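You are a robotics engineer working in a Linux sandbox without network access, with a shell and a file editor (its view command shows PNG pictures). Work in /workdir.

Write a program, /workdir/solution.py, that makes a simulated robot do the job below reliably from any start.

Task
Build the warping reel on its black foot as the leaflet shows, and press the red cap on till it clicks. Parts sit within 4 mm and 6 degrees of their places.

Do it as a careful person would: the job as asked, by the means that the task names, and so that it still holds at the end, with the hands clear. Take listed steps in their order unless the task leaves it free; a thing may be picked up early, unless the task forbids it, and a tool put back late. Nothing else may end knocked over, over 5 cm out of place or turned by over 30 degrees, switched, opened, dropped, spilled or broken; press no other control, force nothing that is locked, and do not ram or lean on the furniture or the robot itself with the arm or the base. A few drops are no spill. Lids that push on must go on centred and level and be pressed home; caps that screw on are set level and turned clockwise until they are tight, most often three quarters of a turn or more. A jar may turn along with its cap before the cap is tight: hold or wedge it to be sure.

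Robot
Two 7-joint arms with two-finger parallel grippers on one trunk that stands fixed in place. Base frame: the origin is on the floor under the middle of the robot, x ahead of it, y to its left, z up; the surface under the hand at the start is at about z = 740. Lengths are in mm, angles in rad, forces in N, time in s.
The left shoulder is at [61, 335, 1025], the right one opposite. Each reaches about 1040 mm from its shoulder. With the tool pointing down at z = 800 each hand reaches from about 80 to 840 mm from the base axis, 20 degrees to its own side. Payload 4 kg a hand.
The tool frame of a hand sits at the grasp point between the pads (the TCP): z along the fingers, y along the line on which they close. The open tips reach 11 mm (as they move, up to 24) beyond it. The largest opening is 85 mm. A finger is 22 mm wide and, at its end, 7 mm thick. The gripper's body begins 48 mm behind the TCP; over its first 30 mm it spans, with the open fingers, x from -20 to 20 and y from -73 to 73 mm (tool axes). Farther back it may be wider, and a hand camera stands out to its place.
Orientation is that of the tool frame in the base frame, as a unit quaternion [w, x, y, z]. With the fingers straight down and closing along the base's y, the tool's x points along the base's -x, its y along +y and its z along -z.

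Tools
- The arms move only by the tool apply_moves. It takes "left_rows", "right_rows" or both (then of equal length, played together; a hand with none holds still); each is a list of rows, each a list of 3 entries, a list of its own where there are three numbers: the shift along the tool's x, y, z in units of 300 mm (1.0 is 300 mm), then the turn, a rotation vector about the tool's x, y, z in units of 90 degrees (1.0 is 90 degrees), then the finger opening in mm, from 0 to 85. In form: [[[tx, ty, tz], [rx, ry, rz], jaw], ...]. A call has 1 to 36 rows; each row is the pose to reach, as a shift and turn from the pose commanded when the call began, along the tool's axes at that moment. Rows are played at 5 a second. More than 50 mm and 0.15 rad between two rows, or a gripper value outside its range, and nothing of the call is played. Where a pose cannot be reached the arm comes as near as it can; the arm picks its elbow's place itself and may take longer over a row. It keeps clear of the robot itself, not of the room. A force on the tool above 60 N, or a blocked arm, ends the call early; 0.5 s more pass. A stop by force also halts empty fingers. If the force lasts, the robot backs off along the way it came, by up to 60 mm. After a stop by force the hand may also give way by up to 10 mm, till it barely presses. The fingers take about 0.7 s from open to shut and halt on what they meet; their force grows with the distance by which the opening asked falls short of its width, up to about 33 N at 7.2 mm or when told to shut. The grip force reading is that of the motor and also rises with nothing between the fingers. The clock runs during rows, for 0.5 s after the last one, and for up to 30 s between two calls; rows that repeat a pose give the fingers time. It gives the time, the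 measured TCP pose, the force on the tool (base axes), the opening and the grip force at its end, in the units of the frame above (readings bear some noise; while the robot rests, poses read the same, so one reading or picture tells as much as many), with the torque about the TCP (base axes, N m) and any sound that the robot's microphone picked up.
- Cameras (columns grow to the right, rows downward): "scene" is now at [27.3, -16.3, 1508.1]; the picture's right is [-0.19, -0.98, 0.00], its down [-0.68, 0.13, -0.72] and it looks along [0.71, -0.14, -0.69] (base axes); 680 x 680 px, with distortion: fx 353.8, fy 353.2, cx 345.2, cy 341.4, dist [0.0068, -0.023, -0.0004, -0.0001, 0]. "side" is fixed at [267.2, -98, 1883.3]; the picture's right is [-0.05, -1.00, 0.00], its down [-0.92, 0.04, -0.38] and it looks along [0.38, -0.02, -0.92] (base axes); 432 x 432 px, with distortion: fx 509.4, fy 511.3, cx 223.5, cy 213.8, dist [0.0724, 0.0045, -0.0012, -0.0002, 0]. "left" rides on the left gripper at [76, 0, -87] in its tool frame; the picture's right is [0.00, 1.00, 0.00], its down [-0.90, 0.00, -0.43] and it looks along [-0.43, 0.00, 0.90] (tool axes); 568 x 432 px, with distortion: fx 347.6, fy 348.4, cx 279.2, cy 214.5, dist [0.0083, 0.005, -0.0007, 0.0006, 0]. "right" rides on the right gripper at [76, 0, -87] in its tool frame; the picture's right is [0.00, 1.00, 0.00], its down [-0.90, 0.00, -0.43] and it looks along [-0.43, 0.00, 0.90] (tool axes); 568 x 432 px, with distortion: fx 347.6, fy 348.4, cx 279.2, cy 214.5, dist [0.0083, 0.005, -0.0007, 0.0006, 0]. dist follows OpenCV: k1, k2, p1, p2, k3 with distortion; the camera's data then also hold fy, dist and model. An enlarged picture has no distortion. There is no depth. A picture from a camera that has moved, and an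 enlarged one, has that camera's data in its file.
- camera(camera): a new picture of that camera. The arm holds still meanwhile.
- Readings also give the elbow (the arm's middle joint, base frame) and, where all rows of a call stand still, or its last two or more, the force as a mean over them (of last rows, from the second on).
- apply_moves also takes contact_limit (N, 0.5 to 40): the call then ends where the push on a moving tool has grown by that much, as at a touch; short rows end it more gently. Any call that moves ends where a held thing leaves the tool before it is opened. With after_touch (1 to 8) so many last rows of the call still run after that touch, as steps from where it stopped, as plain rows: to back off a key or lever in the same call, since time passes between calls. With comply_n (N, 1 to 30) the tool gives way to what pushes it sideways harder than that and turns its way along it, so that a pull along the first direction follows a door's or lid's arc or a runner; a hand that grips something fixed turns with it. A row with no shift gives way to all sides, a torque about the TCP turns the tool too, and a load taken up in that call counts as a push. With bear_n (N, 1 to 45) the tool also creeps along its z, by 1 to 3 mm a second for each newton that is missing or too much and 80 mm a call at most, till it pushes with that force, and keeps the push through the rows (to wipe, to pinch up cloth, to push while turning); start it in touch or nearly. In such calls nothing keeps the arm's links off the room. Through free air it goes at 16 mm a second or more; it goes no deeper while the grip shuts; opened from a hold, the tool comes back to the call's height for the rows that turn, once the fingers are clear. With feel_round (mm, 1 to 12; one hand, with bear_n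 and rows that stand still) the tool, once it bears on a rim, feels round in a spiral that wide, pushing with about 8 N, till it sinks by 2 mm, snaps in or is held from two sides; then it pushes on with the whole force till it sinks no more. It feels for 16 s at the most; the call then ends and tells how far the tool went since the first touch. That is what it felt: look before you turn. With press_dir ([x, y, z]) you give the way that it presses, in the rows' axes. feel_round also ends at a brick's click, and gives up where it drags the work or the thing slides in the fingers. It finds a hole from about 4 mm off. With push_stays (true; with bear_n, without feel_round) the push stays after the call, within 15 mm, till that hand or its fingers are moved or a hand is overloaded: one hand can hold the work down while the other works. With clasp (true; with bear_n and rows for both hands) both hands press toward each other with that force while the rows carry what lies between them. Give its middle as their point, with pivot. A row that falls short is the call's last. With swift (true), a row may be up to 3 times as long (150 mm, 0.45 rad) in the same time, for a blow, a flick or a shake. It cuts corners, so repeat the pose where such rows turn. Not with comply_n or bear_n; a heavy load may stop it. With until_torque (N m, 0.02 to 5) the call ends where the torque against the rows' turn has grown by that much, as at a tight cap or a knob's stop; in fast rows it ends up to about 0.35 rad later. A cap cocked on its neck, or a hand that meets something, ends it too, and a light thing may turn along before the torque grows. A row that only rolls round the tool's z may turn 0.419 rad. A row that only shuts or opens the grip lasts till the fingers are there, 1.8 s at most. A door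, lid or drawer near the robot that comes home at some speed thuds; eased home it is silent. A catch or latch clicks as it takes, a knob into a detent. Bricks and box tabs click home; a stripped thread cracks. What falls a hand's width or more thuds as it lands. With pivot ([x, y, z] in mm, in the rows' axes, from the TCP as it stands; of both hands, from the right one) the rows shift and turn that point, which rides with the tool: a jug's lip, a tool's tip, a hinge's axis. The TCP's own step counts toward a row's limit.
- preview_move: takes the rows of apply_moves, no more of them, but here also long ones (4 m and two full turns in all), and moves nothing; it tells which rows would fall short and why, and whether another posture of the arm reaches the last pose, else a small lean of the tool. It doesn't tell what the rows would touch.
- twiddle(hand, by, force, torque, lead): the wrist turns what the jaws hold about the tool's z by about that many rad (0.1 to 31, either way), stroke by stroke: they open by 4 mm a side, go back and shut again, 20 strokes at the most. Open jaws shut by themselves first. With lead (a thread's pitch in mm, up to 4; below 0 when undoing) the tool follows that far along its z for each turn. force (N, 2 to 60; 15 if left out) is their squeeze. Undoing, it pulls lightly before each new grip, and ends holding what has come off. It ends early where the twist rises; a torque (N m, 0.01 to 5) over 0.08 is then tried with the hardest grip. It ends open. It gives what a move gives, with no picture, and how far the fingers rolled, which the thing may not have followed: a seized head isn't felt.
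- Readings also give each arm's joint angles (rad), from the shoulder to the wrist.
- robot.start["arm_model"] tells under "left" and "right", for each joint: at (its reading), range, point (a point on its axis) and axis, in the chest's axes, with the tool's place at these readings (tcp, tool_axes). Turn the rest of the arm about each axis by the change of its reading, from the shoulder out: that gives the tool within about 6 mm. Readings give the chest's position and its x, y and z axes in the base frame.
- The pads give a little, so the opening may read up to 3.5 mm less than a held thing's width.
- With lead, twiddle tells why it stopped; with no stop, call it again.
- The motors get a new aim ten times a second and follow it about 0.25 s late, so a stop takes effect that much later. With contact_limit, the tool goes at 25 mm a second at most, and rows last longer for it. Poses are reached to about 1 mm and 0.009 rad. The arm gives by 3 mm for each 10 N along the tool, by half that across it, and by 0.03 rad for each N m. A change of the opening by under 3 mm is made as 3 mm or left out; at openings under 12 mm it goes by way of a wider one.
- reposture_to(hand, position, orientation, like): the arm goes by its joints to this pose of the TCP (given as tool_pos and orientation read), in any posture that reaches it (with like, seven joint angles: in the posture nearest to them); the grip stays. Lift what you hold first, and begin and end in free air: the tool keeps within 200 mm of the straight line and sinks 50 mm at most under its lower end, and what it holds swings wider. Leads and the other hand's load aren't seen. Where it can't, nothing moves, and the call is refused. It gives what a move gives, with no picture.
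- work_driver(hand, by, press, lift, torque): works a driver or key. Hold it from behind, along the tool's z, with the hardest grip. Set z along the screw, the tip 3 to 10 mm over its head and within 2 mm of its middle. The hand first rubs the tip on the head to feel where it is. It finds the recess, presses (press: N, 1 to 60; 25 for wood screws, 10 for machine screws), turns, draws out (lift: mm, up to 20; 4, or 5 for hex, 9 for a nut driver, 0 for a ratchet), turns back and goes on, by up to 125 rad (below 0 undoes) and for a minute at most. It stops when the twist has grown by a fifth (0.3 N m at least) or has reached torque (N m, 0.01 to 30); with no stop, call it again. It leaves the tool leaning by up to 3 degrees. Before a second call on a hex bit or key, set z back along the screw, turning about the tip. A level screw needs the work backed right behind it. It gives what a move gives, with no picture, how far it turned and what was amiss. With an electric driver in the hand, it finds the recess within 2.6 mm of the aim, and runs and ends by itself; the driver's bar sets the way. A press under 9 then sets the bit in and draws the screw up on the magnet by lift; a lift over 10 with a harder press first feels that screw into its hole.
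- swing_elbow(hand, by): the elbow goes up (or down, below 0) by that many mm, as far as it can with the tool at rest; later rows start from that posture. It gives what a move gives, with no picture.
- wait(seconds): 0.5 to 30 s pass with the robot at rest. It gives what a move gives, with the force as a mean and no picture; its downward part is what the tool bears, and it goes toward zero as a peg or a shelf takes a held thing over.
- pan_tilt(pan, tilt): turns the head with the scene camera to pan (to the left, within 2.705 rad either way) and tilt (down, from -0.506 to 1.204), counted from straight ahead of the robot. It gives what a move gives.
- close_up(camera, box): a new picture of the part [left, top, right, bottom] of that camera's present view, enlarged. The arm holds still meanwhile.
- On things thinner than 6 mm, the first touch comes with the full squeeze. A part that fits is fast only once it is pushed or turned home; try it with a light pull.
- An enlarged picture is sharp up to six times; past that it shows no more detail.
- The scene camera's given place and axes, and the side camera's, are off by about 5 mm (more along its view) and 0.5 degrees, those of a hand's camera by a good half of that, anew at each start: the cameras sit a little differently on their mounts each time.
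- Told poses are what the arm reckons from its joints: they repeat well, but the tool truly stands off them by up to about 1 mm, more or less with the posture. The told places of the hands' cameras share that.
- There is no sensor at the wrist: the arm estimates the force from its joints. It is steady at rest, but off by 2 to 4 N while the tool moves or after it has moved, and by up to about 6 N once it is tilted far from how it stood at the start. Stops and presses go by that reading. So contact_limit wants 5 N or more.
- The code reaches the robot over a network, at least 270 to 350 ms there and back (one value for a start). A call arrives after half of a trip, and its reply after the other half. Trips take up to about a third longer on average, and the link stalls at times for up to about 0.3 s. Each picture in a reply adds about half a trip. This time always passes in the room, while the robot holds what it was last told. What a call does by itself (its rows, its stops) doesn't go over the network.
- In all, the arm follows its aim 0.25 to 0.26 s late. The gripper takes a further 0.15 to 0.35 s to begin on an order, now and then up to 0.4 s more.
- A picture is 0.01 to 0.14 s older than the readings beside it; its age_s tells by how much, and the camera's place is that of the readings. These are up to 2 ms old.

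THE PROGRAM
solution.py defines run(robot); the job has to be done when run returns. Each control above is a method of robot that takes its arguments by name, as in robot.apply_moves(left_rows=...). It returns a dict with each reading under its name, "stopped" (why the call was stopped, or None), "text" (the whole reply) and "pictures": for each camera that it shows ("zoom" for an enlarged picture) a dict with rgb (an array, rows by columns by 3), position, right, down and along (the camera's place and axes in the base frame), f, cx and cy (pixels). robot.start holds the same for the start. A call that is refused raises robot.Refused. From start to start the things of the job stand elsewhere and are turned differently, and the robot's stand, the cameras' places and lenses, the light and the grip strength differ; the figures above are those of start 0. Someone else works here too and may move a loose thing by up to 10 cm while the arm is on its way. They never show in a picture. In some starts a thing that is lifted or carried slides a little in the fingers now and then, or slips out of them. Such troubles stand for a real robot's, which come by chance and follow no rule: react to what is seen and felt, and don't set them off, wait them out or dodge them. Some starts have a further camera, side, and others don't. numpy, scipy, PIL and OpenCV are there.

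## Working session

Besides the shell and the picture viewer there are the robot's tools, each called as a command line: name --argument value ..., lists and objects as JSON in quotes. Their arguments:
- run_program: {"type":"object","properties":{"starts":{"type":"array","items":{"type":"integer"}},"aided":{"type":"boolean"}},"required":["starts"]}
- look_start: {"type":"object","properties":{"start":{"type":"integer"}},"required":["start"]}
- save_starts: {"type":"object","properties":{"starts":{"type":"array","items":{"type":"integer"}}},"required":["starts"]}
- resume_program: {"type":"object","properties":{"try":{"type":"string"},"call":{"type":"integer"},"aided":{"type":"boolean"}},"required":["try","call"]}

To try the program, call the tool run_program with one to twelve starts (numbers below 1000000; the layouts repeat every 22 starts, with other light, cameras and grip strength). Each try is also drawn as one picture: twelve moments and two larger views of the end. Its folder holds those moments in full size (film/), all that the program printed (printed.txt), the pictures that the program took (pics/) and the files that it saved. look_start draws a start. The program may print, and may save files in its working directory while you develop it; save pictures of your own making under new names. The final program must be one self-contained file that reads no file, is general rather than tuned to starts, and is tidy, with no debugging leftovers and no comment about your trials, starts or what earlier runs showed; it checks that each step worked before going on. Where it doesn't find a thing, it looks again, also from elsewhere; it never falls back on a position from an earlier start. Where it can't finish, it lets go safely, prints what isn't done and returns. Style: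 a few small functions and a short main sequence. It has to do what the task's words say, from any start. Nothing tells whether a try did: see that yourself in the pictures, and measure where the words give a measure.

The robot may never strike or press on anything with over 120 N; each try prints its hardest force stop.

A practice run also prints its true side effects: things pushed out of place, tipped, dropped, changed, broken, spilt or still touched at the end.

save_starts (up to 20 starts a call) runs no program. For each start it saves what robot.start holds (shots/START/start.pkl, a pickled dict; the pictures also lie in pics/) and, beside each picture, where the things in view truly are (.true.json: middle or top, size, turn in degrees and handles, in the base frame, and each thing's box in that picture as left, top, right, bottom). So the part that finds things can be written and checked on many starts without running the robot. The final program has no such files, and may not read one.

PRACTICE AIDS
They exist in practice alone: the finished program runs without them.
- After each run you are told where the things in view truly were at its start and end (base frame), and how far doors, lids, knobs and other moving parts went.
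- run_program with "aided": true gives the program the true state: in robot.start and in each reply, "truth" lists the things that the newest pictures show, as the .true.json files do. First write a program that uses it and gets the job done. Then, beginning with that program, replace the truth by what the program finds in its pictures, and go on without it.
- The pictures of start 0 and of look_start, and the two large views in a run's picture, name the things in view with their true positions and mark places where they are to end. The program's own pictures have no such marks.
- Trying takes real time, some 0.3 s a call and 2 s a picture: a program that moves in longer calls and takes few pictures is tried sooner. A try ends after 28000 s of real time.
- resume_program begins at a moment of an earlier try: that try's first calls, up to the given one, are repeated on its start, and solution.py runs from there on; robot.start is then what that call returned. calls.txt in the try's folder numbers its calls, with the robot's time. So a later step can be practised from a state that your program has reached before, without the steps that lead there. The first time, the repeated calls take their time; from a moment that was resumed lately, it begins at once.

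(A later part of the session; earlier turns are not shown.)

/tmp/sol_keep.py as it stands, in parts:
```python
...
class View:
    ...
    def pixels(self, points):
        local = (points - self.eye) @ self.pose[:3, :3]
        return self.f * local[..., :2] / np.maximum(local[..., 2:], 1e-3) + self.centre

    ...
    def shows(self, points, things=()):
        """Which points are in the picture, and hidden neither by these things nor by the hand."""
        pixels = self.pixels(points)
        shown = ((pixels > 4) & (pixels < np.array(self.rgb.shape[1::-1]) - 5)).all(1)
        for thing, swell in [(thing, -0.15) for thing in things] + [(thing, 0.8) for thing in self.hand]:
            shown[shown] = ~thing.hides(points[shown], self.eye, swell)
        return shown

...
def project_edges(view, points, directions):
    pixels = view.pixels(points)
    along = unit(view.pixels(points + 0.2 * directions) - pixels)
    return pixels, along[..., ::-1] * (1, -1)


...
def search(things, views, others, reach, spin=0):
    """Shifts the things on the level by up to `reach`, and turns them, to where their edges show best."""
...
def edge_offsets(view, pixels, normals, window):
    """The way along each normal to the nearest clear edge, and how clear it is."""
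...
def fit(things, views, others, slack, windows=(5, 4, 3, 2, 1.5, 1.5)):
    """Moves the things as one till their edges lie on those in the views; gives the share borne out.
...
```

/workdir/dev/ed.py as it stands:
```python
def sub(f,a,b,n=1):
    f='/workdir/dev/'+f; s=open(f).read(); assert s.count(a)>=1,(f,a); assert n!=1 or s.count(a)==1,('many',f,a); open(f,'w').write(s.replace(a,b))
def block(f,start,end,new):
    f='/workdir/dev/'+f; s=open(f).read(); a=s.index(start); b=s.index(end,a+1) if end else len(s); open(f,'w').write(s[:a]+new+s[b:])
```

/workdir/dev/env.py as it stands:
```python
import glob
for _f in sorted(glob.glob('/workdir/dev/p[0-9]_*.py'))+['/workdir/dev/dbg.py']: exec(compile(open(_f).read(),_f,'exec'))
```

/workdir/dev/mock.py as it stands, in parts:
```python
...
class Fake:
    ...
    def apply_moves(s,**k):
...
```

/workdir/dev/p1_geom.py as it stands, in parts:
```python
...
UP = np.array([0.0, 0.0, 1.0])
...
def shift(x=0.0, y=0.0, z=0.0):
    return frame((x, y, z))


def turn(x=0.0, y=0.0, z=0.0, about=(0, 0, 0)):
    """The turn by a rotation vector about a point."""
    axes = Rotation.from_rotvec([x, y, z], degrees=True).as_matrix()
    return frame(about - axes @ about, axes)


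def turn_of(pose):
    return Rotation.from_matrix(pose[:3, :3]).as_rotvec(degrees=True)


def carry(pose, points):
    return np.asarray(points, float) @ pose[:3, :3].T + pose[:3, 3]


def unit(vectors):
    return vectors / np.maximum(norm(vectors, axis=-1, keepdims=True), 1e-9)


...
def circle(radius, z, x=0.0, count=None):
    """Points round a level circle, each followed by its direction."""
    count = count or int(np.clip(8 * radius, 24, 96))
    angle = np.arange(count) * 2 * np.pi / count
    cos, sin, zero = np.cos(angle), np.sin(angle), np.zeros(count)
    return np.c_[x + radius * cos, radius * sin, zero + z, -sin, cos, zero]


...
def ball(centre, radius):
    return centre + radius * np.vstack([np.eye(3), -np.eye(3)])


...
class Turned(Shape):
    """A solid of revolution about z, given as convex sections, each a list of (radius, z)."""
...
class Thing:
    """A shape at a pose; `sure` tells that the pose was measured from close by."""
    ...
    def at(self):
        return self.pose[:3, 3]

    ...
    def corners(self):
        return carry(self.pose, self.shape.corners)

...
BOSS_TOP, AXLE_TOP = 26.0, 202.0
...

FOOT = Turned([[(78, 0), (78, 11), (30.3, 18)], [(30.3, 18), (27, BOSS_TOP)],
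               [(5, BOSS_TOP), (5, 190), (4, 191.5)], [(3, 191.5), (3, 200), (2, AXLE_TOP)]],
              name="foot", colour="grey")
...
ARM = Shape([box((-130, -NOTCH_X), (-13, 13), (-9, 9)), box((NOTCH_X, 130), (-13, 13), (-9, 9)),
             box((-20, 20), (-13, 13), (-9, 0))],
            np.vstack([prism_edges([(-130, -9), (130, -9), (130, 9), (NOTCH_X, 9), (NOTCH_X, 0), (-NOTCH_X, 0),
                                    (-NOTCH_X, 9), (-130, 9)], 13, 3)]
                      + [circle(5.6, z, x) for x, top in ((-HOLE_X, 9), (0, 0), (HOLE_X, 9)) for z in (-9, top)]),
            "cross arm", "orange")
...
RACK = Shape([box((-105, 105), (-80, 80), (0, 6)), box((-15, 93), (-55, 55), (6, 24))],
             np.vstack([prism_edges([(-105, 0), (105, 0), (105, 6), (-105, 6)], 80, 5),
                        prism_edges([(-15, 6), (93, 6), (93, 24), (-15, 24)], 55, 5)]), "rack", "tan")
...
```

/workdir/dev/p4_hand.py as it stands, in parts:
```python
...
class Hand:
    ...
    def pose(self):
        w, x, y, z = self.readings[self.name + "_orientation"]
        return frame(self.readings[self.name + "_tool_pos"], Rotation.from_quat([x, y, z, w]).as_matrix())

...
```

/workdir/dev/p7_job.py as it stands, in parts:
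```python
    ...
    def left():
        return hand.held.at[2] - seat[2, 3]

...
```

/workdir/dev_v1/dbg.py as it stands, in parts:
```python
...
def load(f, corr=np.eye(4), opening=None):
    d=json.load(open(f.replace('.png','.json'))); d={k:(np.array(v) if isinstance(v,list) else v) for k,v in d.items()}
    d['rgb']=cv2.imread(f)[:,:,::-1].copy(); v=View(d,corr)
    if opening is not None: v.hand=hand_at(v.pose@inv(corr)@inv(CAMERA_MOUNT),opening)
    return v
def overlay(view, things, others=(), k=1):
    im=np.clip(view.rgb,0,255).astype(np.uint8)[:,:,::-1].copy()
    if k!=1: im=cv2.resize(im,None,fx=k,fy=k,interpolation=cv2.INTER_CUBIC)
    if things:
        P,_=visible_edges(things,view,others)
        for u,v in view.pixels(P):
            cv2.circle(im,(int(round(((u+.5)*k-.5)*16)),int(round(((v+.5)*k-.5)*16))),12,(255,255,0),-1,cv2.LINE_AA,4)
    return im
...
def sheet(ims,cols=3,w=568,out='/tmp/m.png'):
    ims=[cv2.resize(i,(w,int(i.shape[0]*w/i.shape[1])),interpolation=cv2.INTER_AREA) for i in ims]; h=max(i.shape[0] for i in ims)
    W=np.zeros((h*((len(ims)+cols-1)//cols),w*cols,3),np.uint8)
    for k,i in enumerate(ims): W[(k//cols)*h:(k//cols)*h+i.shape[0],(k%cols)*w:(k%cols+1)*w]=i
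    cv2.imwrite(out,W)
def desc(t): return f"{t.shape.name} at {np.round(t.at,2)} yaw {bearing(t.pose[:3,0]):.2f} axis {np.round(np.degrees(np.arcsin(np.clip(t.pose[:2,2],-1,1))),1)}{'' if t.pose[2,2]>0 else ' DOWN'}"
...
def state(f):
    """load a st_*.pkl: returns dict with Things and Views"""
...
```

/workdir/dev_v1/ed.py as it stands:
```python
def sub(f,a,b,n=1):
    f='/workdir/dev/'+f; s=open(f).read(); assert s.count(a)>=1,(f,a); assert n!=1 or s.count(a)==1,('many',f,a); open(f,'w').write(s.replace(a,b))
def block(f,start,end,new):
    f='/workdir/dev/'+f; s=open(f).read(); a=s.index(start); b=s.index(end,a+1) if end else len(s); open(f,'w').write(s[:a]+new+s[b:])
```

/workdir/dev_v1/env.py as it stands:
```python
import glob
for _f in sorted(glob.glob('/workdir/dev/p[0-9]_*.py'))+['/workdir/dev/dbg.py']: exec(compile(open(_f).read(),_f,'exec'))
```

```bash
cd /workdir; cat > /tmp/t20.py <<'E'
exec(open('/workdir/dev/env.py').read())
R='runs/013_start12/'
d=state(R+'st_074_held.pkl'); corr=d['hands']['left'][3]; print(corr[:3,3],turn_of(corr))
ims=[]
for f in sorted(glob.glob(R+'pics/*left.png'))[1:]:
    v=load(f,corr,85)
    foot=Thing(FOOT,shift(545,-25,740))
    if v.shows(ball(foot.at,40)).sum()>3:
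        s=fit([foot],[v],[],(5,5,8,0,0,0)); print(f[-12:],'eye',v.eye,'foot',foot.at,round(s,2))
        s=fit([foot],[v],[],(5,5,8,1,1,0)); print('      tilt free',desc(foot),round(s,2))
    arms=[]
    for y,x,r in ((268,606,0),(324,604,180)):
        a=Thing(ARM,shift(x,y,755)@turn(z=1.3)@turn(x=r))
        if v.shows(a.corners()).mean()>0.6:
            search([a],[v],[],6); s=fit([a],[v],[],(5,5,8,0,0,1)); print('      arm',desc(a),round(s,2)); arms.append(a)
    ims.append(overlay(v,[foot]+arms))
sheet(ims)
E
python3 /tmp/t20.py; cat runs/013_start12/pics/012_left.json; cat runs/013_start12/pics/000_left.json
```

```text
[-3.41 -1.71 -3.58] [-0.38 -0.24  0.06]
012_left.png eye [ 448.04   56.21 1098.25] foot [545.4  -24.44 739.31] 0.78
      tilt free foot at [545.35 -24.44 740.2 ] yaw 0.00 axis [-0.2  0.2] 0.77
015_left.png eye [ 425.32 -102.48 1008.42] foot [545.54 -23.99 739.64] 0.71
      tilt free foot at [545.49 -24.09 740.27] yaw -0.00 axis [-0.4 -0.2] 0.71
      arm cross arm at [607.06 270.32 752.76] yaw 1.17 axis [ 0. -0.] 0.87
      arm cross arm at [603.44 322.2  754.95] yaw 1.22 axis [-0.  0.] DOWN 0.88
018_left.png eye [ 522.44    1.07 1113.77] foot [544.74 -24.01 739.64] 0.86
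      tilt free foot at [544.66 -24.15 739.72] yaw -0.00 axis [-0.   0.2] 0.86
020_left.png eye [ 528.5   113.89 1007.54] foot [544.93 -24.85 738.58] 0.73
      tilt free foot at [544.89 -24.82 739.17] yaw -0.00 axis [-0.   0.4] 0.73
      arm cross arm at [605.31 268.97 751.82] yaw 1.29 axis [-0. -0.] 0.87
      arm cross arm at [604.02 324.92 752.08] yaw 1.27 axis [-0.  0.] DOWN 0.85
081_left.png eye [ 543.23   96.84 1049.67] foot [545.08 -23.26 748.16] 0.76
      tilt free foot at [544.9  -23.91 741.73] yaw 0.00 axis [ 0.1 -1.4] 0.81
      arm cross arm at [605.82 269.03 751.47] yaw 1.25 axis [ 0. -0.] 0.86
      arm cross arm at [606.37 269.6  751.45] yaw 1.27 axis [ 0. -0.] 0.88
095_left.png eye [ 571.46   20.03 1101.41] foot [544.92 -24.25 738.68] 0.52
      tilt free foot at [544.77 -24.18 738.83] yaw 0.00 axis [0.1 0. ] 0.52
113_left.png eye [537.83  35.56 946.55] foot [545.42 -24.47 738.93] 0.56
      tilt free foot at [545.38 -24.55 739.02] yaw 0.00 axis [ 0.1 -0.3] 0.56
      arm cross arm at [605.91 269.33 751.75] yaw 1.34 axis [-0.  0.] 0.73
      arm cross arm at [604.55 325.46 752.21] yaw 1.33 axis [-0.  0.] DOWN 0.89
127_left.png eye [ 516.67    3.78 1098.79] foot [544.94 -24.21 739.16] 0.46
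      tilt free foot at [544.85 -24.44 739.34] yaw -0.00 axis [-0.   0.2] 0.47
      arm cross arm at [605.7  269.01 751.66] yaw 1.31 axis [ 0. -0.] 0.86
{"position": [445.7, 53.7, 1094.3], "right": [-0.5898, -0.8076, -0.0011], "down": [-0.7607, 0.556, -0.3352], "along": [0.2713, -0.1969, -0.9422], "f": 347.6, "cx": 279.2, "cy": 214.5, "fy": 348.4, "dist": [0.0083, 0.005, -0.0007, 0.0006, 0], "model": "radial", "age_s": 0.025}{"position": [368.0, 119.7, 1182.3], "right": [-0.0035, 1.0, 0.0004], "down": [0.903, 0.003, 0.4298], "along": [0.4297, 0.0019, -0.903], "f": 347.6, "cx": 279.2, "cy": 214.5, "fy": 348.4, "dist": [0.0083, 0.005, -0.0007, 0.0006, 0], "model": "radial", "age_s": 0.031}
```

View /tmp/m.png

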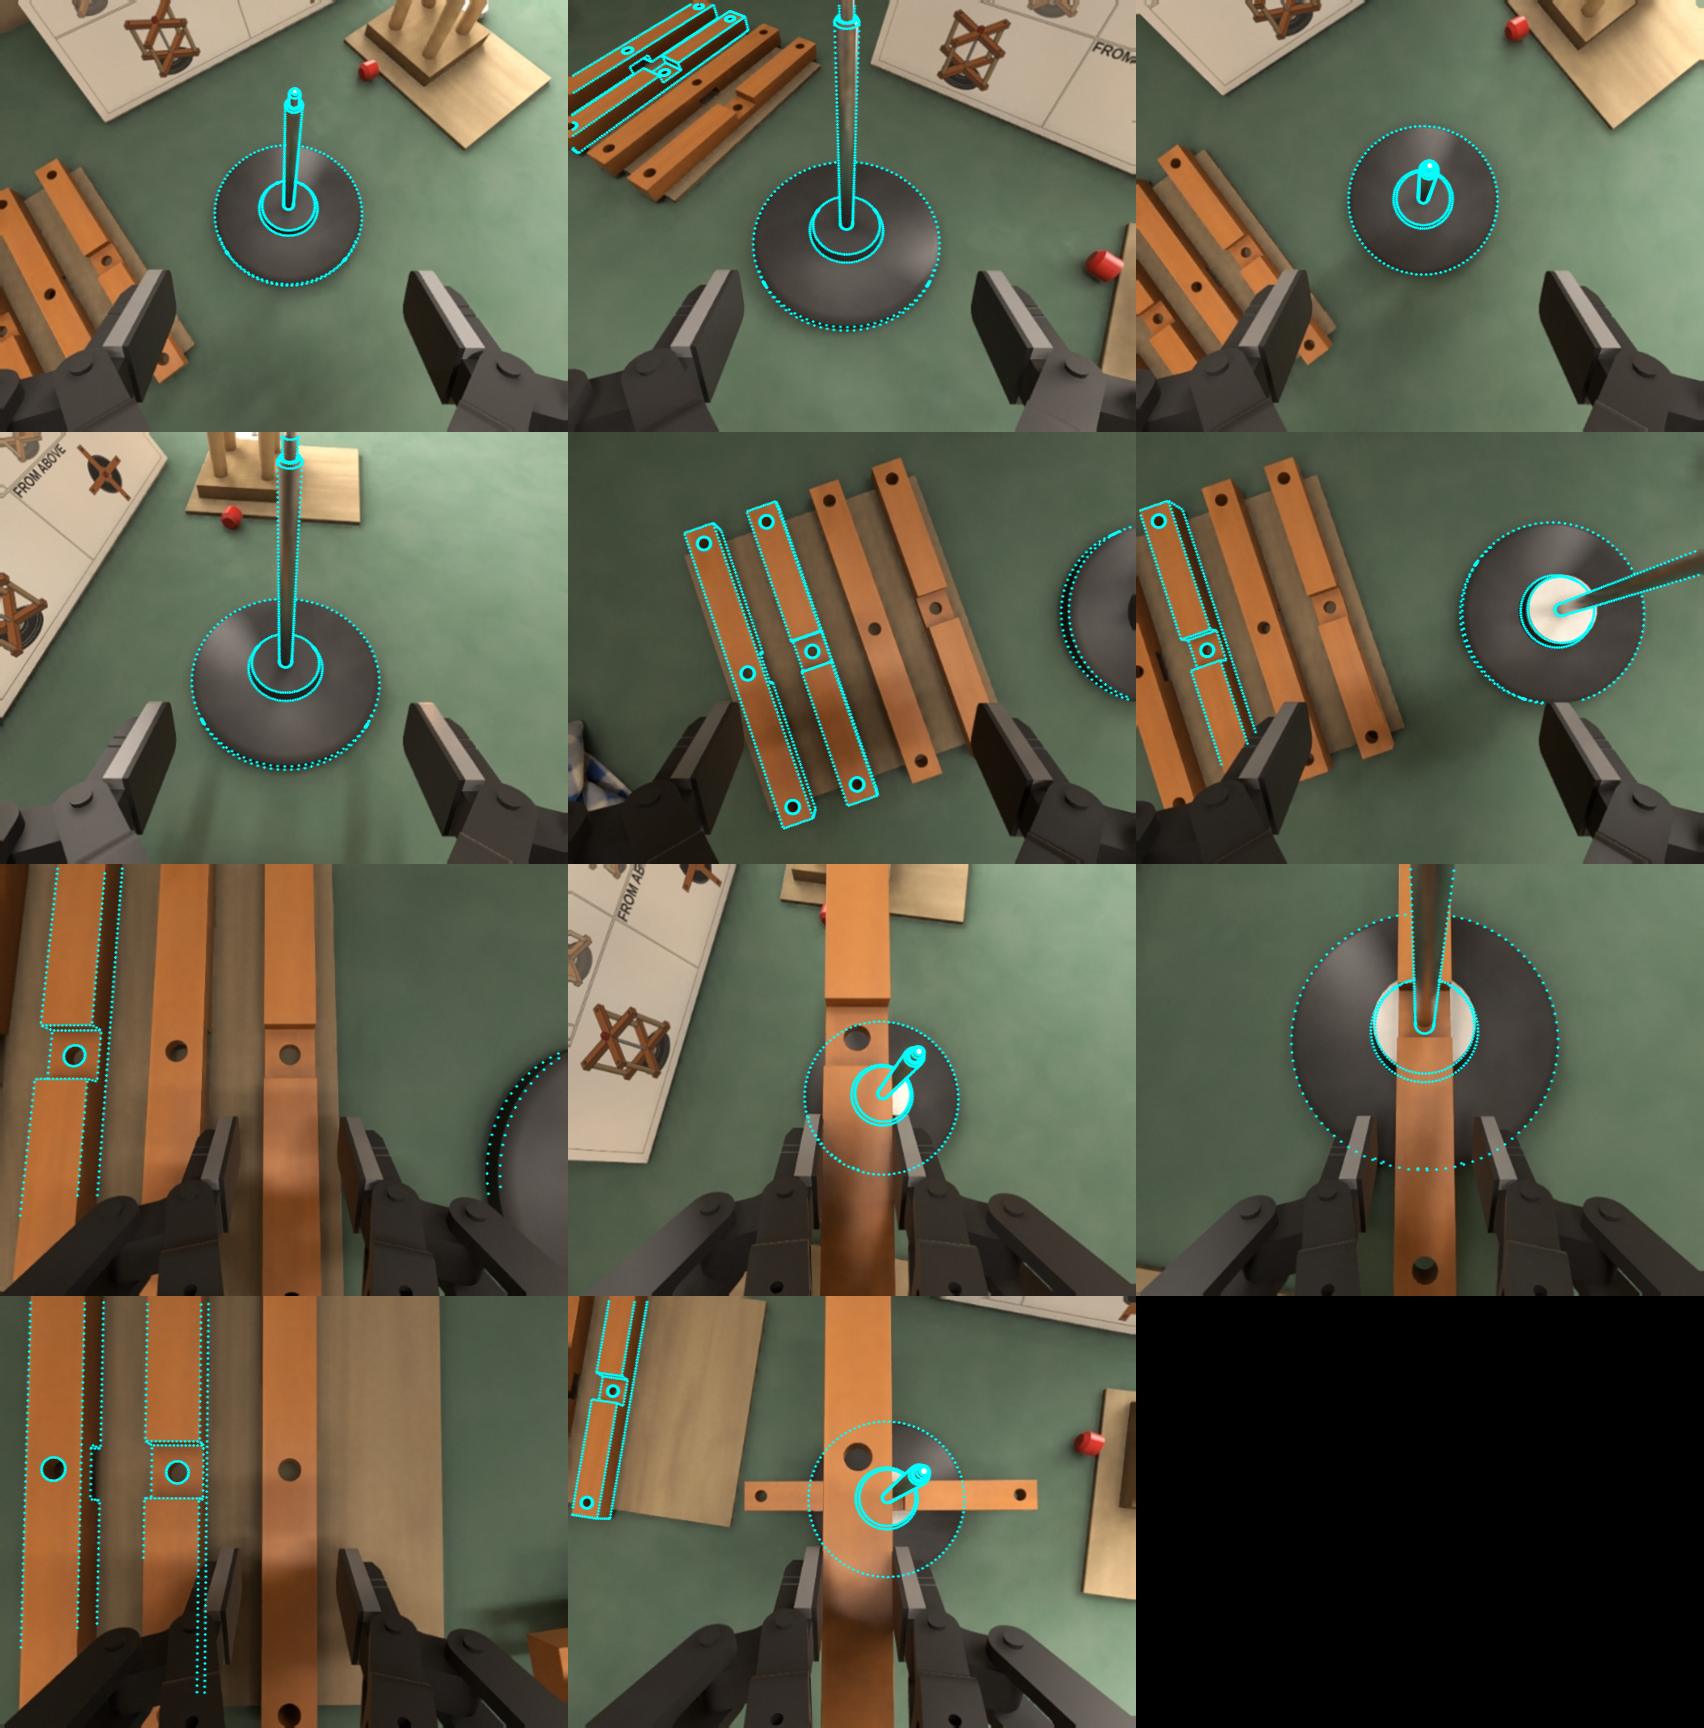

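```bash
cd /workdir; for r in runs/00[5-9]* runs/010* runs/011*; do echo == $r; grep -h -A2 "scan 2 cross arm sure" $r/printed.txt | grep -v scan | head -2| cut -c1-120; grep -h "calib \|seated? \|fit take" $r/printed.txt | grep -v " 0.0$" | head -14 | cut -c1-130; done
```

```text
== runs/005_start0
[56s #23] calib left [ 1.85 -0.19  2.8 ] [ 0.01 -0.21  0.06] foot [693.5, -138.0, 740.0] yaw 0.0 lean [0.0, 0.0]
[85s #39] calib right [ 1.61 -3.5  -1.56] [-0.33 -0.2   0.07] foot [693.1, -137.7, 740.0] yaw 0.0 lean [0.0, 0.0]
[103s #49]    fit take bearing ring [623.1, -357.1, 749.9] yaw 0.1 lean [6.8, -1.9] 0.91
== runs/006_start0
[56s #23] calib left [1.56 0.43 2.87] [ 0.14 -0.23  0.04] foot [693.8, -137.7, 740.0] yaw 0.0 lean [0.0, 0.0]
[86s #39] calib right [ 0.87 -2.73 -1.89] [-0.2  -0.19  0.03] foot [693.0, -137.0, 740.0] yaw 0.0 lean [0.0, 0.0]
== runs/007_start0
[57s #23] calib left [ 1.59 -1.78  2.99] [-0.21 -0.25  0.01] foot [693.9, -137.8, 740.0] yaw 0.0 lean [0.0, 0.0]
[87s #39] calib right [ 0.61 -3.47 -1.74] [-0.38 -0.15  0.04] foot [692.7, -137.0, 740.0] yaw 0.0 lean [0.0, 0.0]
[112s #54]    fit take bearing ring [623.3, -356.3, 748.9] yaw -0.1 lean [0.0, -0.4] 0.94
[190s #98]    fit take cross arm [711.5, 101.3, 754.3] yaw 1.0 lean [0.5, 0.4] 0.87
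== runs/008_start0
[248s #131]    fit take cross arm [709.1, 269.1, 753.5] yaw 0.9 lean [-0.3, 0.3] DOWN 0.91
[270s #144]    fit take cross arm [710.8, 156.8, 753.4] yaw 1.0 lean [-0.3, -1.7] DOWN 0.91
[333s #178]    fit take stave [708.8, -329.9, 822.9] yaw -0.0 lean [-0.0, 0.1] 0.72
[374s #206]    fit take stave [708.8, -390.0, 823.0] yaw -0.0 lean [0.1, 0.1] 0.75
[424s #237]    fit take stave [767.1, -329.9, 822.9] yaw -0.0 lean [-0.0, 0.1] 0.73
[462s #262]    fit take stave [766.8, -389.8, 822.9] yaw -0.0 lean [0.1, 0.1] 0.75
[528s #300]    fit take cross arm [709.8, 213.2, 753.5] yaw 1.0 lean [0.3, -0.4] 0.87
== runs/009_start0
[575s #325]    fit take cross arm [697.9, 45.2, 749.2] yaw 7.8 lean [-0.3, -0.8] DOWN 0.11
[588s #331]    fit take cross arm [710.8, 157.4, 753.7] yaw 1.0 lean [-0.3, 0.9] DOWN 0.91
== runs/010_start0
[106s #51]    fit take cap [583.5, -417.8, 750.9] yaw -179.7 lean [-18.8, -0.2] 0.82
== runs/011_start1
[268s #84]       cross arm [604.0, 142.8, 753.2] yaw 5.2 lean [0.3, -0.3] True 0.82
[268s #84]       cross arm [599.1, 198.1, 753.4] yaw 5.3 lean [-0.1, -1.6] DOWN True 0.87
[56s #15] calib left [-0.65  1.22  6.07] [-0.3   0.04 -0.48] foot [620.2, -51.8, 740.0] yaw 0.0 lean [0.0, 0.0]
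[89s #24] calib right [0. 0. 0.] [0. 0. 0.] foot [623.4, -48.1, 740.0] yaw 0.0 lean [0.0, 0.0]
[143s #38] calib left [-0.68  1.63  6.39] [-0.28  0.02 -0.6 ] foot [620.2, -51.5, 740.0] yaw 0.0 lean [0.0, 0.0]
[182s #49] calib right [-0.4   0.93  7.3 ] [-0.33 -0.05 -0.01] foot [621.4, -48.4, 740.0] yaw 0.0 lean [0.0, 0.0]
[202s #56]    fit take bearing ring [515.9, -402.6, 747.7] yaw 1.0 lean [-0.9, -9.2] True 0.95
[286s #86]    fit take cross arm [604.5, 142.4, 752.9] yaw 5.3 lean [0.3, -0.3] True 0.85
[342s #112]    fit take cross arm [600.9, 197.4, 753.4] yaw 5.3 lean [-0.2, -1.6] DOWN True 0.91
[408s #144]    fit take stave [632.7, -288.8, 822.9] yaw -3.8 lean [0.2, 0.1] True 0.72
[443s #162]    fit take stave [690.7, -292.7, 822.8] yaw -3.8 lean [0.2, 0.0] True 0.72
[490s #185]    fit take stave [628.7, -348.9, 823.1] yaw -3.8 lean [0.2, 0.0] True 0.66
[573s #214]    fit take stave [543.4, -342.5, 762.8] yaw 174.5 lean [-85.1, 4.7] False 0.06
[695s #233]    fit take stave [686.8, -352.5, 822.6] yaw -3.7 lean [0.2, -0.0] True 0.7
== runs/011_start12
[44s #10] calib left [0. 0. 0.] [0. 0. 0.] foot [543.8, -29.5, 740.0] yaw 0.0 lean [0.0, 0.0]
[97s #23] calib left [0. 0. 0.] [0. 0. 0.] foot [542.5, -29.1, 740.0] yaw 0.0 lean [0.0, 0.0]
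[148s #36] calib left [0. 0. 0.] [0. 0. 0.] foot [542.4, -28.9, 740.0] yaw 0.0 lean [0.0, 0.0]
```

```bash
cd /workdir; cat > /tmp/t21.py <<'E'
exec(open('/workdir/dev/env.py').read())
R='runs/013_start12/'
d=state(R+'st_074_held.pkl'); 
ims=[]
for h,fs in (('left',['015','020']),('right',['030','036'])):
  corr=d['hands'][h][3]
  for n in fs:
    v=load(R+f'pics/{n}_{h}.png',corr,85)
    foot=Thing(FOOT,shift(545,-25,740)); fit([foot],[v],[],(5,5,8,1,1,0)); print(desc(foot))
    im=overlay(v,[foot],k=4); c=(v.pixels(foot.at+10*UP)*4).astype(int)
    ims.append(im[c[1]-380:c[1]+380,c[0]-420:c[0]+420])
sheet(ims,2,840)
E
python3 /tmp/t21.py
```

```text
foot at [545.44 -24.15 740.37] yaw -0.00 axis [-0.4 -0.2]
foot at [544.89 -24.81 739.18] yaw -0.00 axis [-0.   0.4]
foot at [544.77 -24.26 740.74] yaw -0.00 axis [-0.1 -0.9]
foot at [545.65 -25.75 740.  ] yaw 0.00 axis [-0.3  0.3]
```

View /tmp/m.png

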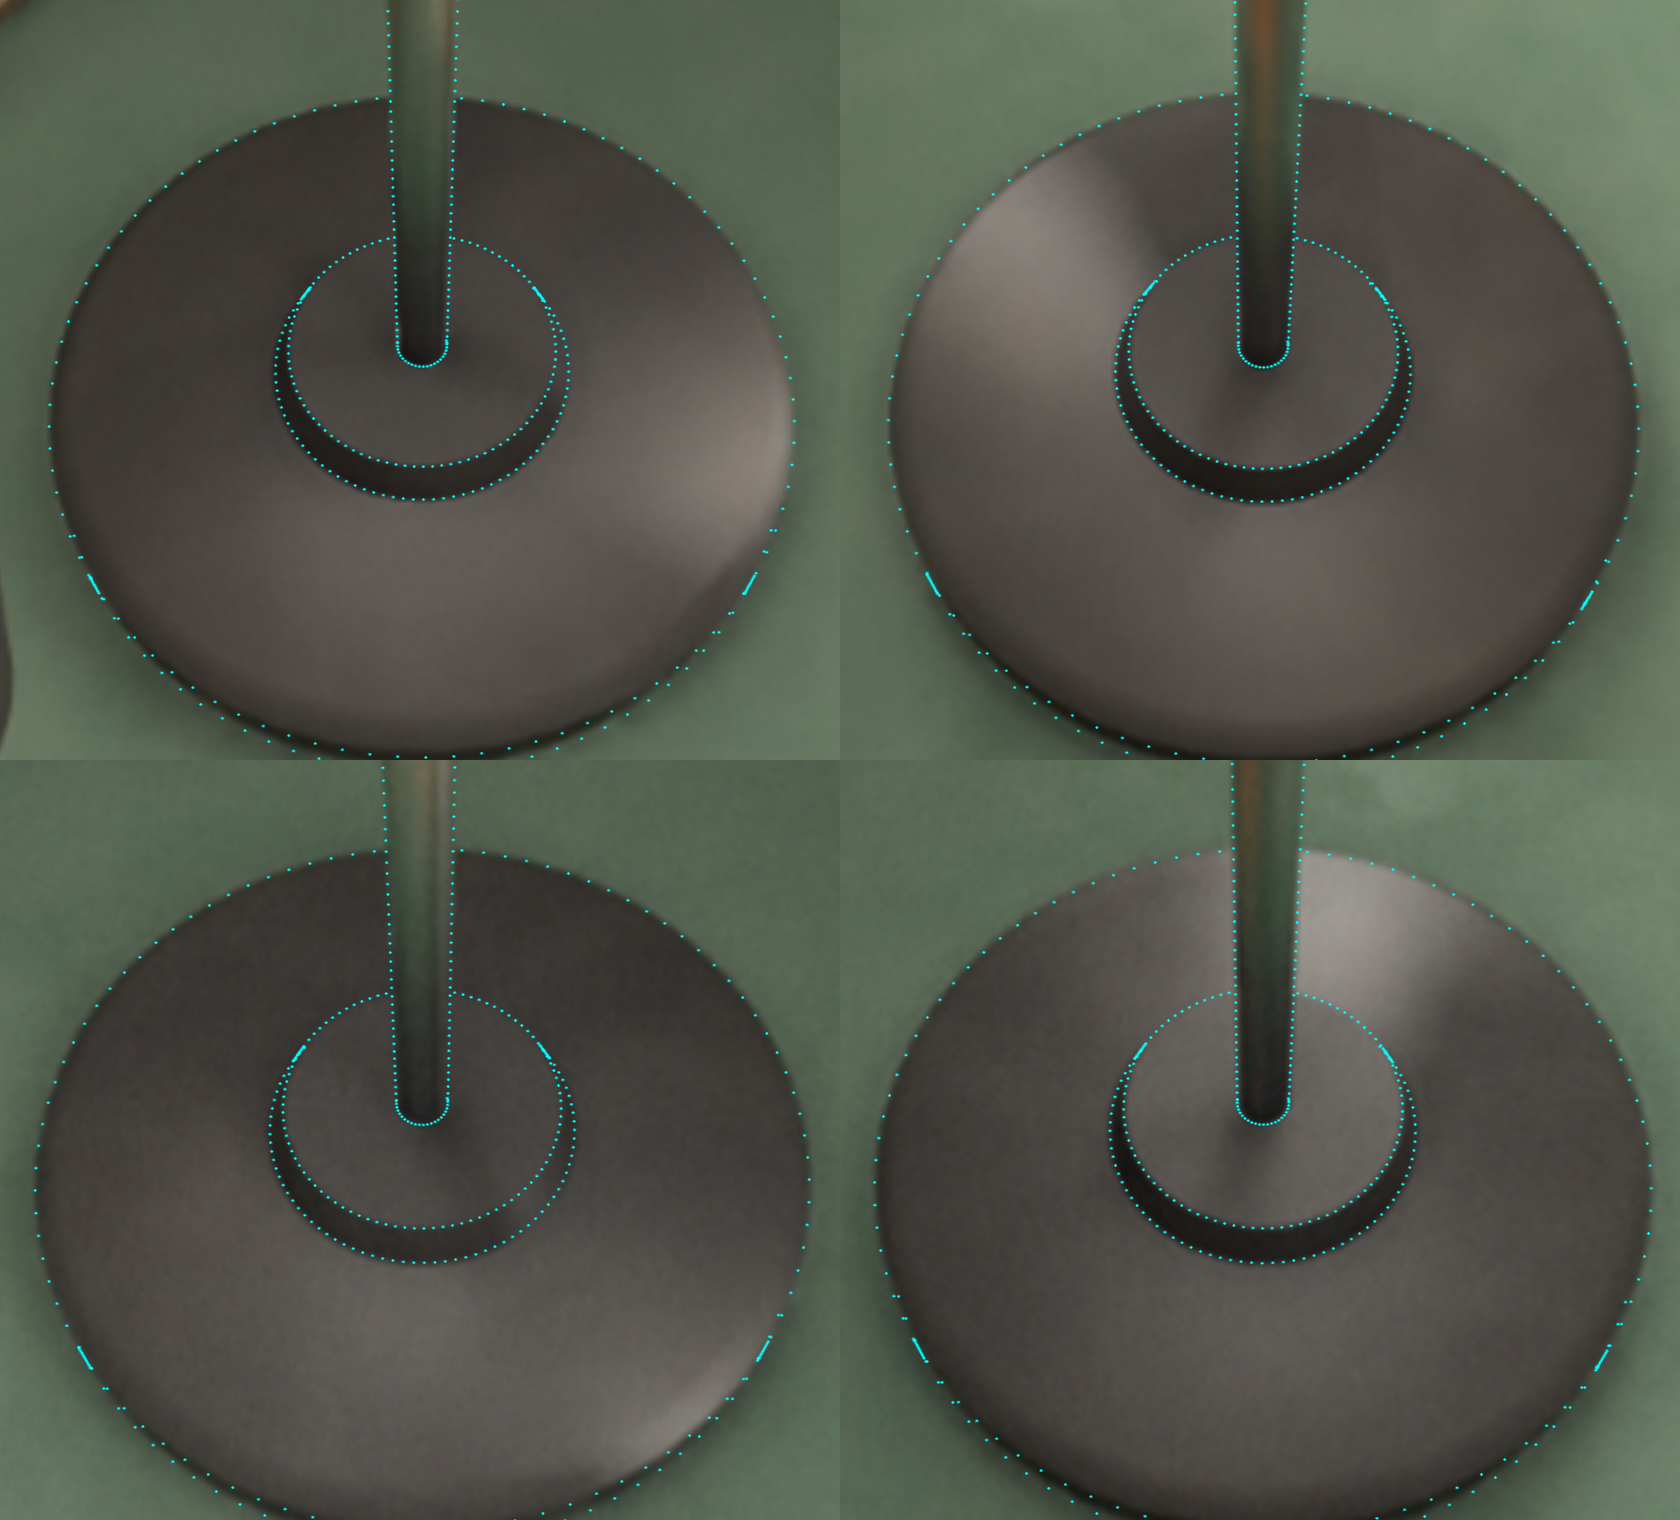

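```bash
cd /workdir; cat > /tmp/t22.py <<'E'
exec(open('/workdir/dev/env.py').read())
import re
def foot_model(r0,z0,r1,z1,r2,z2):
    return Turned([[(r0,z0),(r1,z1),(r2,z2)], [(r2,z2), (27, BOSS_TOP)],[(5, BOSS_TOP), (5, 190), (4, 191.5)], [(3, 191.5), (3, 200), (2, AXLE_TOP)]],name="foot", colour="grey")
models={'now':FOOT,'b':foot_model(78,2,78,11,30.3,18),'c':foot_model(78,3,78,12,30.3,18),'d':foot_model(78,3,78,13,30.3,18),'e':foot_model(77,0,78.5,11,30.3,18),'f':foot_model(78,0,78,13,30.3,18)}
corrs={('007_start0','left'):([1.59,-1.78,2.99],[-0.21,-0.25,0.01]),('007_start0','right'):([0.61,-3.47,-1.74],[-0.38,-0.15,0.04]),
('011_start1','left'):([-0.68,1.63,6.39],[-0.28,0.02,-0.6]),('011_start1','right'):([-0.4,0.93,7.3],[-0.33,-0.05,-0.01]),
('013_start12','left'):([-3.41,-1.71,-3.58],[-0.38,-0.24,0.06]),('013_start12','right'):([0.26,2.9,3.34],[-0.07,-0.23,0])}
for (run,h),(a,b) in corrs.items():
    corr=shift(*a)@turn(*b); st=run.split('start')[1]
    T=json.load(open(glob.glob(f'shots/{st}/pics/*scene*.true.json')[0]))['things']
    fp=[t for t in T if 'foot' in t['name']][0]['centre']
    print(run,h)
    for f in sorted(glob.glob(f'runs/{run}/pics/*{h}.png'))[1:9]:
        v=load(f,corr,85)
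        foot=Thing(FOOT,shift(*fp[:2],740))
        zs=[]
        for t in T:
            if t['name']=='cross arm':
                a=Thing(ARM,shift(*t['centre'])@turn(z=t['yaw'])@turn(x=t['tilt']))
                if v.shows(a.corners()).mean()>0.6:
                    search([a],[v],[],6); s=fit([a],[v],[],(5,5,8,0,0,1))
                    if s>0.8: zs.append(a.at[2]-755)
            if t['name']=='stave rack':
                a=Thing(RACK,shift(*t['centre'][:2],740)@turn(z=t['yaw']+90))
                if v.shows(a.corners()).mean()>0.6:
                    search([a],[v],[],6); s=fit([a],[v],[],(5,5,8,0,0,1))
                    if s>0.6: zs.append(100+a.at[2]-740)
        out=[]
        if v.shows(ball(foot.at,70)).sum()==6:
          for n,m in models.items():
            foot=Thing(m,shift(*fp[:2],740)); search([foot],[v],[],6); fit([foot],[v],[],(5,5,5,0,0,0)); s=fit([foot],[v],[],(5,5,5,1,1,0)); out.append(f'{n} {foot.at[2]-740:5.1f}/{s:.2f}')
        print('  ',f[-14:],round(np.degrees(np.arccos(-v.pose[2,2]))),' '.join(out),np.round(zs,1))
E
python3 /tmp/t22.py
```

```text
007_start0 left
   s/016_left.png 19 now  -0.2/0.72 b  -0.2/0.72 c  -0.8/0.72 d  -1.5/0.73 e  -0.0/0.72 f  -1.7/0.73 []
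   s/020_left.png 32 now  -0.3/0.73 b  -0.3/0.73 c  -0.8/0.73 d  -1.4/0.73 e  -0.1/0.73 f  -1.6/0.73 [-2.8]
   s/024_left.png 3 now   0.3/0.85 b   0.4/0.85 c  -0.6/0.85 d  -1.5/0.85 e  -1.7/0.85 f  -1.5/0.85 []
   s/029_left.png 32 now   1.1/0.76 b   1.2/0.77 c   0.6/0.77 d   0.0/0.77 e   1.5/0.77 f  -0.3/0.76 []
   s/111_left.png 2  [-3.1 -2.3 -2.4 -2.5]
   s/116_left.png 2  [-2.7 -3.1 -3.  -2.5]
   s/121_left.png 9  [-2.4 -2.8]
   s/135_left.png 10 now  -0.1/0.59 b  -0.0/0.59 c  -1.2/0.59 d  -2.1/0.59 e  -2.5/0.60 f  -2.2/0.59 []
007_start0 right
   /038_right.png 19 now  -0.2/0.69 b  -0.1/0.69 c  -0.7/0.70 d  -1.5/0.70 e  -0.6/0.69 f  -1.6/0.70 [-1.8 -0.6]
   /042_right.png 32 now   0.7/0.72 b   0.7/0.72 c   0.1/0.72 d  -0.6/0.72 e   0.9/0.73 f  -0.8/0.72 [-1.5  0.2 -1. ]
   /045_right.png 2 now   0.4/0.81 b   0.4/0.81 c  -0.6/0.81 d  -1.5/0.81 e  -1.7/0.81 f  -1.5/0.81 [-0.9]
   /049_right.png 32 now  -0.7/0.72 b  -0.7/0.72 c  -1.3/0.73 d  -2.0/0.73 e  -0.7/0.73 f  -2.1/0.73 []
   /053_right.png 2  []
   /055_right.png 2  []
   /085_right.png 29 now   0.2/0.34 b   0.2/0.34 c  -0.7/0.34 d  -1.5/0.35 e  -1.8/0.31 f  -1.6/0.35 [-1.9 -1.1]
011_start1 left
   s/012_left.png 19 now  -0.3/0.72 b  -0.2/0.72 c  -0.9/0.72 d  -1.7/0.72 e   0.5/0.72 f  -2.0/0.72 []
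   s/015_left.png 32 now  -2.1/0.72 b  -1.3/0.72 c  -1.7/0.72 d  -2.5/0.73 e  -0.1/0.74 f  -3.6/0.72 [-3.3]
   s/018_left.png 2 now   0.0/0.83 b   0.0/0.83 c  -0.9/0.83 d  -1.9/0.83 e  -2.1/0.83 f  -1.9/0.83 []
   s/020_left.png 32 now   0.8/0.79 b   0.8/0.79 c   0.3/0.79 d  -0.4/0.79 e   1.6/0.79 f  -0.7/0.79 []
   s/046_left.png 20 now  -0.2/0.72 b  -0.0/0.72 c  -0.8/0.72 d  -1.6/0.72 e   0.0/0.72 f  -1.9/0.72 []
   s/049_left.png 32 now  -0.7/0.70 b  -0.7/0.70 c  -1.2/0.70 d  -1.9/0.70 e  -0.4/0.71 f  -2.2/0.70 [-2.9]
   s/051_left.png 3 now  -0.0/0.83 b  -0.0/0.83 c  -1.0/0.83 d  -1.9/0.83 e  -2.2/0.83 f  -1.9/0.83 []
   s/054_left.png 32 now   1.2/0.74 b   1.1/0.74 c   0.6/0.75 d   0.0/0.75 e   1.3/0.75 f  -0.6/0.74 []
011_start1 right
   /027_right.png 19 now   0.8/0.66 b   0.9/0.66 c  -0.0/0.67 d  -0.9/0.68 e   0.6/0.68 f  -1.0/0.68 [-2.4 -1.7 -2.7]
   /030_right.png 32 now  -0.1/0.73 b   0.2/0.74 c  -0.4/0.74 d  -1.2/0.74 e   1.1/0.74 f  -1.5/0.74 [-2.8]
   /033_right.png 2 now   0.1/0.81 b   0.1/0.81 c  -0.8/0.81 d  -1.8/0.81 e  -1.9/0.81 f  -1.8/0.81 [-3.  -1.9]
   /059_right.png 19 now   0.9/0.66 b   0.9/0.66 c   0.0/0.67 d  -1.0/0.67 e   0.7/0.68 f  -1.2/0.67 [-2.5 -1.9 -2.6]
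   /063_right.png 32 now  -0.5/0.74 b  -0.2/0.74 c  -0.8/0.75 d  -1.6/0.75 e   0.6/0.75 f  -1.9/0.75 [-3.3]
   /066_right.png 2 now   0.3/0.81 b   0.4/0.81 c  -0.6/0.81 d  -1.6/0.80 e  -1.7/0.80 f  -1.6/0.80 [-2.6 -1.5]
   /068_right.png 32 now   0.0/0.77 b   0.2/0.77 c  -0.4/0.78 d  -1.2/0.78 e   1.1/0.78 f  -1.5/0.78 []
   /087_right.png 29 now   1.7/0.38 b   1.7/0.38 c   1.1/0.38 d   0.5/0.38 e  -0.0/0.35 f   0.5/0.38 [-1.9 -1.3 -2.4]
013_start12 left
   s/012_left.png 19 now   0.2/0.77 b   0.3/0.77 c  -0.5/0.77 d  -1.4/0.77 e  -0.6/0.77 f  -1.6/0.77 [-5.7 -1.7 96.3]
   s/015_left.png 32 now   0.3/0.71 b   0.3/0.71 c  -0.4/0.71 d  -1.1/0.71 e   0.4/0.72 f  -1.5/0.71 [-2.3 -2.4 -2.2 -0. ]
   s/018_left.png 3 now  -0.3/0.86 b  -0.3/0.86 c  -1.2/0.86 d  -2.1/0.86 e  -2.4/0.86 f  -2.1/0.86 [-2.9 -3.1]
   s/020_left.png 32 now  -0.8/0.73 b  -0.8/0.73 c  -1.5/0.73 d  -2.1/0.73 e  -0.7/0.74 f  -2.3/0.73 [96.6]
   s/078_left.png 2  [-2.9 -3.3 -3.2 -2.9]
   s/081_left.png 2 now   2.1/0.81 b   2.0/0.81 c   0.8/0.79 d   8.5/0.75 e  -2.8/0.77 f   8.4/0.76 [-3.4 -2.8 -3.5]
   s/083_left.png 9  [-2.9 -3.5]
   s/095_left.png 9 now  -1.1/0.52 b  -1.1/0.52 c  -2.0/0.52 d  -3.1/0.52 e  -3.2/0.53 f  -3.0/0.52 []
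013_start12 right
   /027_right.png 19 now   0.5/0.68 b   0.8/0.68 c   0.2/0.68 d  -0.6/0.68 e   1.2/0.69 f  -0.9/0.68 [-1.3 -0.2 -1.1 -0.3]
   /030_right.png 32 now   0.7/0.74 b   1.0/0.74 c   0.5/0.75 d  -0.2/0.75 e   1.4/0.74 f  -0.4/0.75 [0.1]
   /033_right.png 3 now   1.0/0.82 b   1.0/0.82 c   0.1/0.82 d  -0.9/0.82 e  -1.1/0.82 f  -0.9/0.82 [-1.1]
   /036_right.png 33 now  -0.0/0.80 b  -0.0/0.80 c  -0.4/0.80 d  -1.1/0.81 e   0.7/0.81 f  -1.3/0.81 [99.3]
   /054_right.png 29 now  -0.3/0.38 b  -0.3/0.38 c  -0.9/0.38 d  -1.6/0.38 e  -2.1/0.35 f  -1.6/0.38 [-0.  -0.1  0.1  0.1]
```

```bash
cd /workdir; cat > /tmp/t23.py <<'E'
exec(open('/workdir/dev/env.py').read())
corrs={('007_start0','left'):([1.59,-1.78,2.99-2.7],[-0.21,-0.25,0.01],'016 020 024 029'),('007_start0','right'):([0.61,-3.47,-1.74-1.2],[-0.38,-0.15,0.04],'038 042 045 049'),
('011_start1','left'):([-0.68,1.63,6.39-2.5],[-0.28,0.02,-0.6],'046 049 051 054'),('011_start1','right'):([-0.4,0.93,7.3-2.4],[-0.33,-0.05,-0.01],'059 063 066 068'),
('013_start12','left'):([-3.41,-1.71,-3.58-3.0],[-0.38,-0.24,0.06],'012 015 018 020'),('013_start12','right'):([0.26,2.9,3.34-0.6],[-0.07,-0.23,0],'027 030 033 036')}
V=[]
for (run,h),(a,b,ns) in corrs.items():
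    corr=shift(*a)@turn(*b); st=run.split('start')[1]
    T=json.load(open(glob.glob(f'shots/{st}/pics/*scene*.true.json')[0]))['things']
    fp=[t for t in T if 'foot' in t['name']][0]['centre']
    for n in ns.split():
        v=load(f'runs/{run}/pics/{n}_{h}.png',corr,85); foot=Thing(FOOT,shift(*fp[:2],740)); search([foot],[v],[],6); fit([foot],[v],[],(5,5,0,1,1,0)); V.append((v,foot))
rims=[(78,0),(78,11),(30.3,18),(27,26),(5,26),(5,190),(3,200)]
def model(R): return Turned([[R[0],R[1],R[2]],[R[2],R[3]],[R[4],R[5],(4,R[5][1]+1.5)],[(3,R[5][1]+1.5),R[6],(2,R[6][1]+2)]],name='foot',colour='grey')
for it in range(6):
    M=model(rims); new=[]
    for v,foot in V: foot.shape=M; fit([foot],[v],[],(5,5,0,1,1,0),windows=(2,1.5))
    for k,(r,z) in enumerate(rims):
        A=[];b=[];W=[]
        for v,foot in V:
            c=circle(r,z); P=carry(foot.pose,c[:,:3]); ok=v.shows(P,[foot])
            if k==1: ok&=((P-foot.at)[:,:2]@unit((v.eye-foot.at)[:2])<30)|(norm((v.eye-foot.at)[:2])<60)
            if ok.sum()<4: continue
            P=P[ok]; px,nm=project_edges(v,P,c[ok,3:]); off,cl=edge_offsets(v,px,nm,1.5)
            rad=unit(c[ok,:3]*(1,1,0))
            A.append(np.c_[((v.pixels(P+.1*rad)-px)*nm).sum(1)*10,((v.pixels(P+.1*UP)-px)*nm).sum(1)*10]); b.append(off); W.append(cl/(1+off**2)**2)
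        A,b,W=np.vstack(A),np.hstack(b),np.hstack(W)
        s=np.linalg.solve((A.T*W)@A+np.diag([3,1]),(A.T*W)@b); new.append((r+s[0]*(k<4),z+s[1]*(k not in(3,4))))
        if it==5: print(k,np.round(s,2),len(b),round(W.mean(),2))
    rims=new; print(np.round(rims,1).tolist())
E
python3 /tmp/t23.py
```

```text
[[78.1, 1.9], [78.2, 11.7], [30.7, 18.1], [26.9, 26.0], [5.0, 26.0], [5.0, 190.2], [3.0, 199.9]]
[[78.3, 2.8], [78.2, 12.1], [30.9, 18.5], [27.0, 26.0], [5.0, 26.0], [5.0, 190.4], [3.0, 199.8]]
[[78.4, 3.4], [78.2, 12.5], [31.0, 18.7], [27.0, 26.0], [5.0, 26.0], [5.0, 190.5], [3.0, 199.8]]
[[78.6, 3.9], [78.2, 12.7], [31.0, 18.8], [27.0, 26.0], [5.0, 26.0], [5.0, 190.7], [3.0, 199.7]]
[[78.7, 4.5], [78.1, 12.7], [31.0, 18.8], [27.0, 26.0], [5.0, 26.0], [5.0, 190.8], [3.0, 199.6]]
0 [0.1  0.55] 947 0.71
1 [-0.    0.01] 1603 0.79
2 [0.   0.02] 2026 0.77
3 [-0.  -0.4] 2127 0.75
4 [-0.32 -0.23] 544 0.73
5 [-0.11  0.09] 636 0.37
6 [-0.04 -0.08] 280 0.26
[[78.8, 5.1], [78.1, 12.7], [31.0, 18.9], [27.0, 26.0], [5.0, 26.0], [5.0, 190.9], [3.0, 199.5]]
```

```bash
cd /workdir/dev; python3 - <<'E'
from ed import *
sub('p1_geom.py','''FOOT = Turned([[(78, 0), (78, 11), (30.3, 18)], [(30.3, 18), (27, BOSS_TOP)],
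               [(5, BOSS_TOP), (5, 190), (4, 191.5)], [(3, 191.5), (3, 200), (2, AXLE_TOP)]],''','''FOOT = Turned([[(76, 0), (78, 13), (31, 19)], [(31, 19), (27, BOSS_TOP)],
               [(5, BOSS_TOP), (5, 190.5), (4, 191.5)], [(3, 191.5), (3, 200), (2, AXLE_TOP)]],''')
E
cd ..; cat > /tmp/probe.py <<'E'
import numpy as np
from scipy.spatial.transform import Rotation as R
def show(robot,tag):
    r=robot.camera(camera='left')
    print(tag,[(x['name'],x['centre'],x['yaw'],x['tilt']) for x in r['truth'] if any(k in x['name'] for k in ('foot','cross arm')) and x['centre'][1]<100])
def run(robot):
    s=robot.start
    w,x,y,z=s['left_orientation']; A=R.from_quat([x,y,z,w]).as_matrix()
    up=A.T@np.array([0,0,1.])
    r=robot.apply_moves(left_rows=[[[0,0,0],[0,0,0],0.0]]*6,bear_n=9,press_dir=list(-up),feel_round=2)
    print(r['text']); print({k:v for k,v in r.items() if not k.startswith(('left','right','chest','pic','truth','text'))})
    show(robot,'after')
E
cp /tmp/probe.py solution.py
```

```text
(no output)
```

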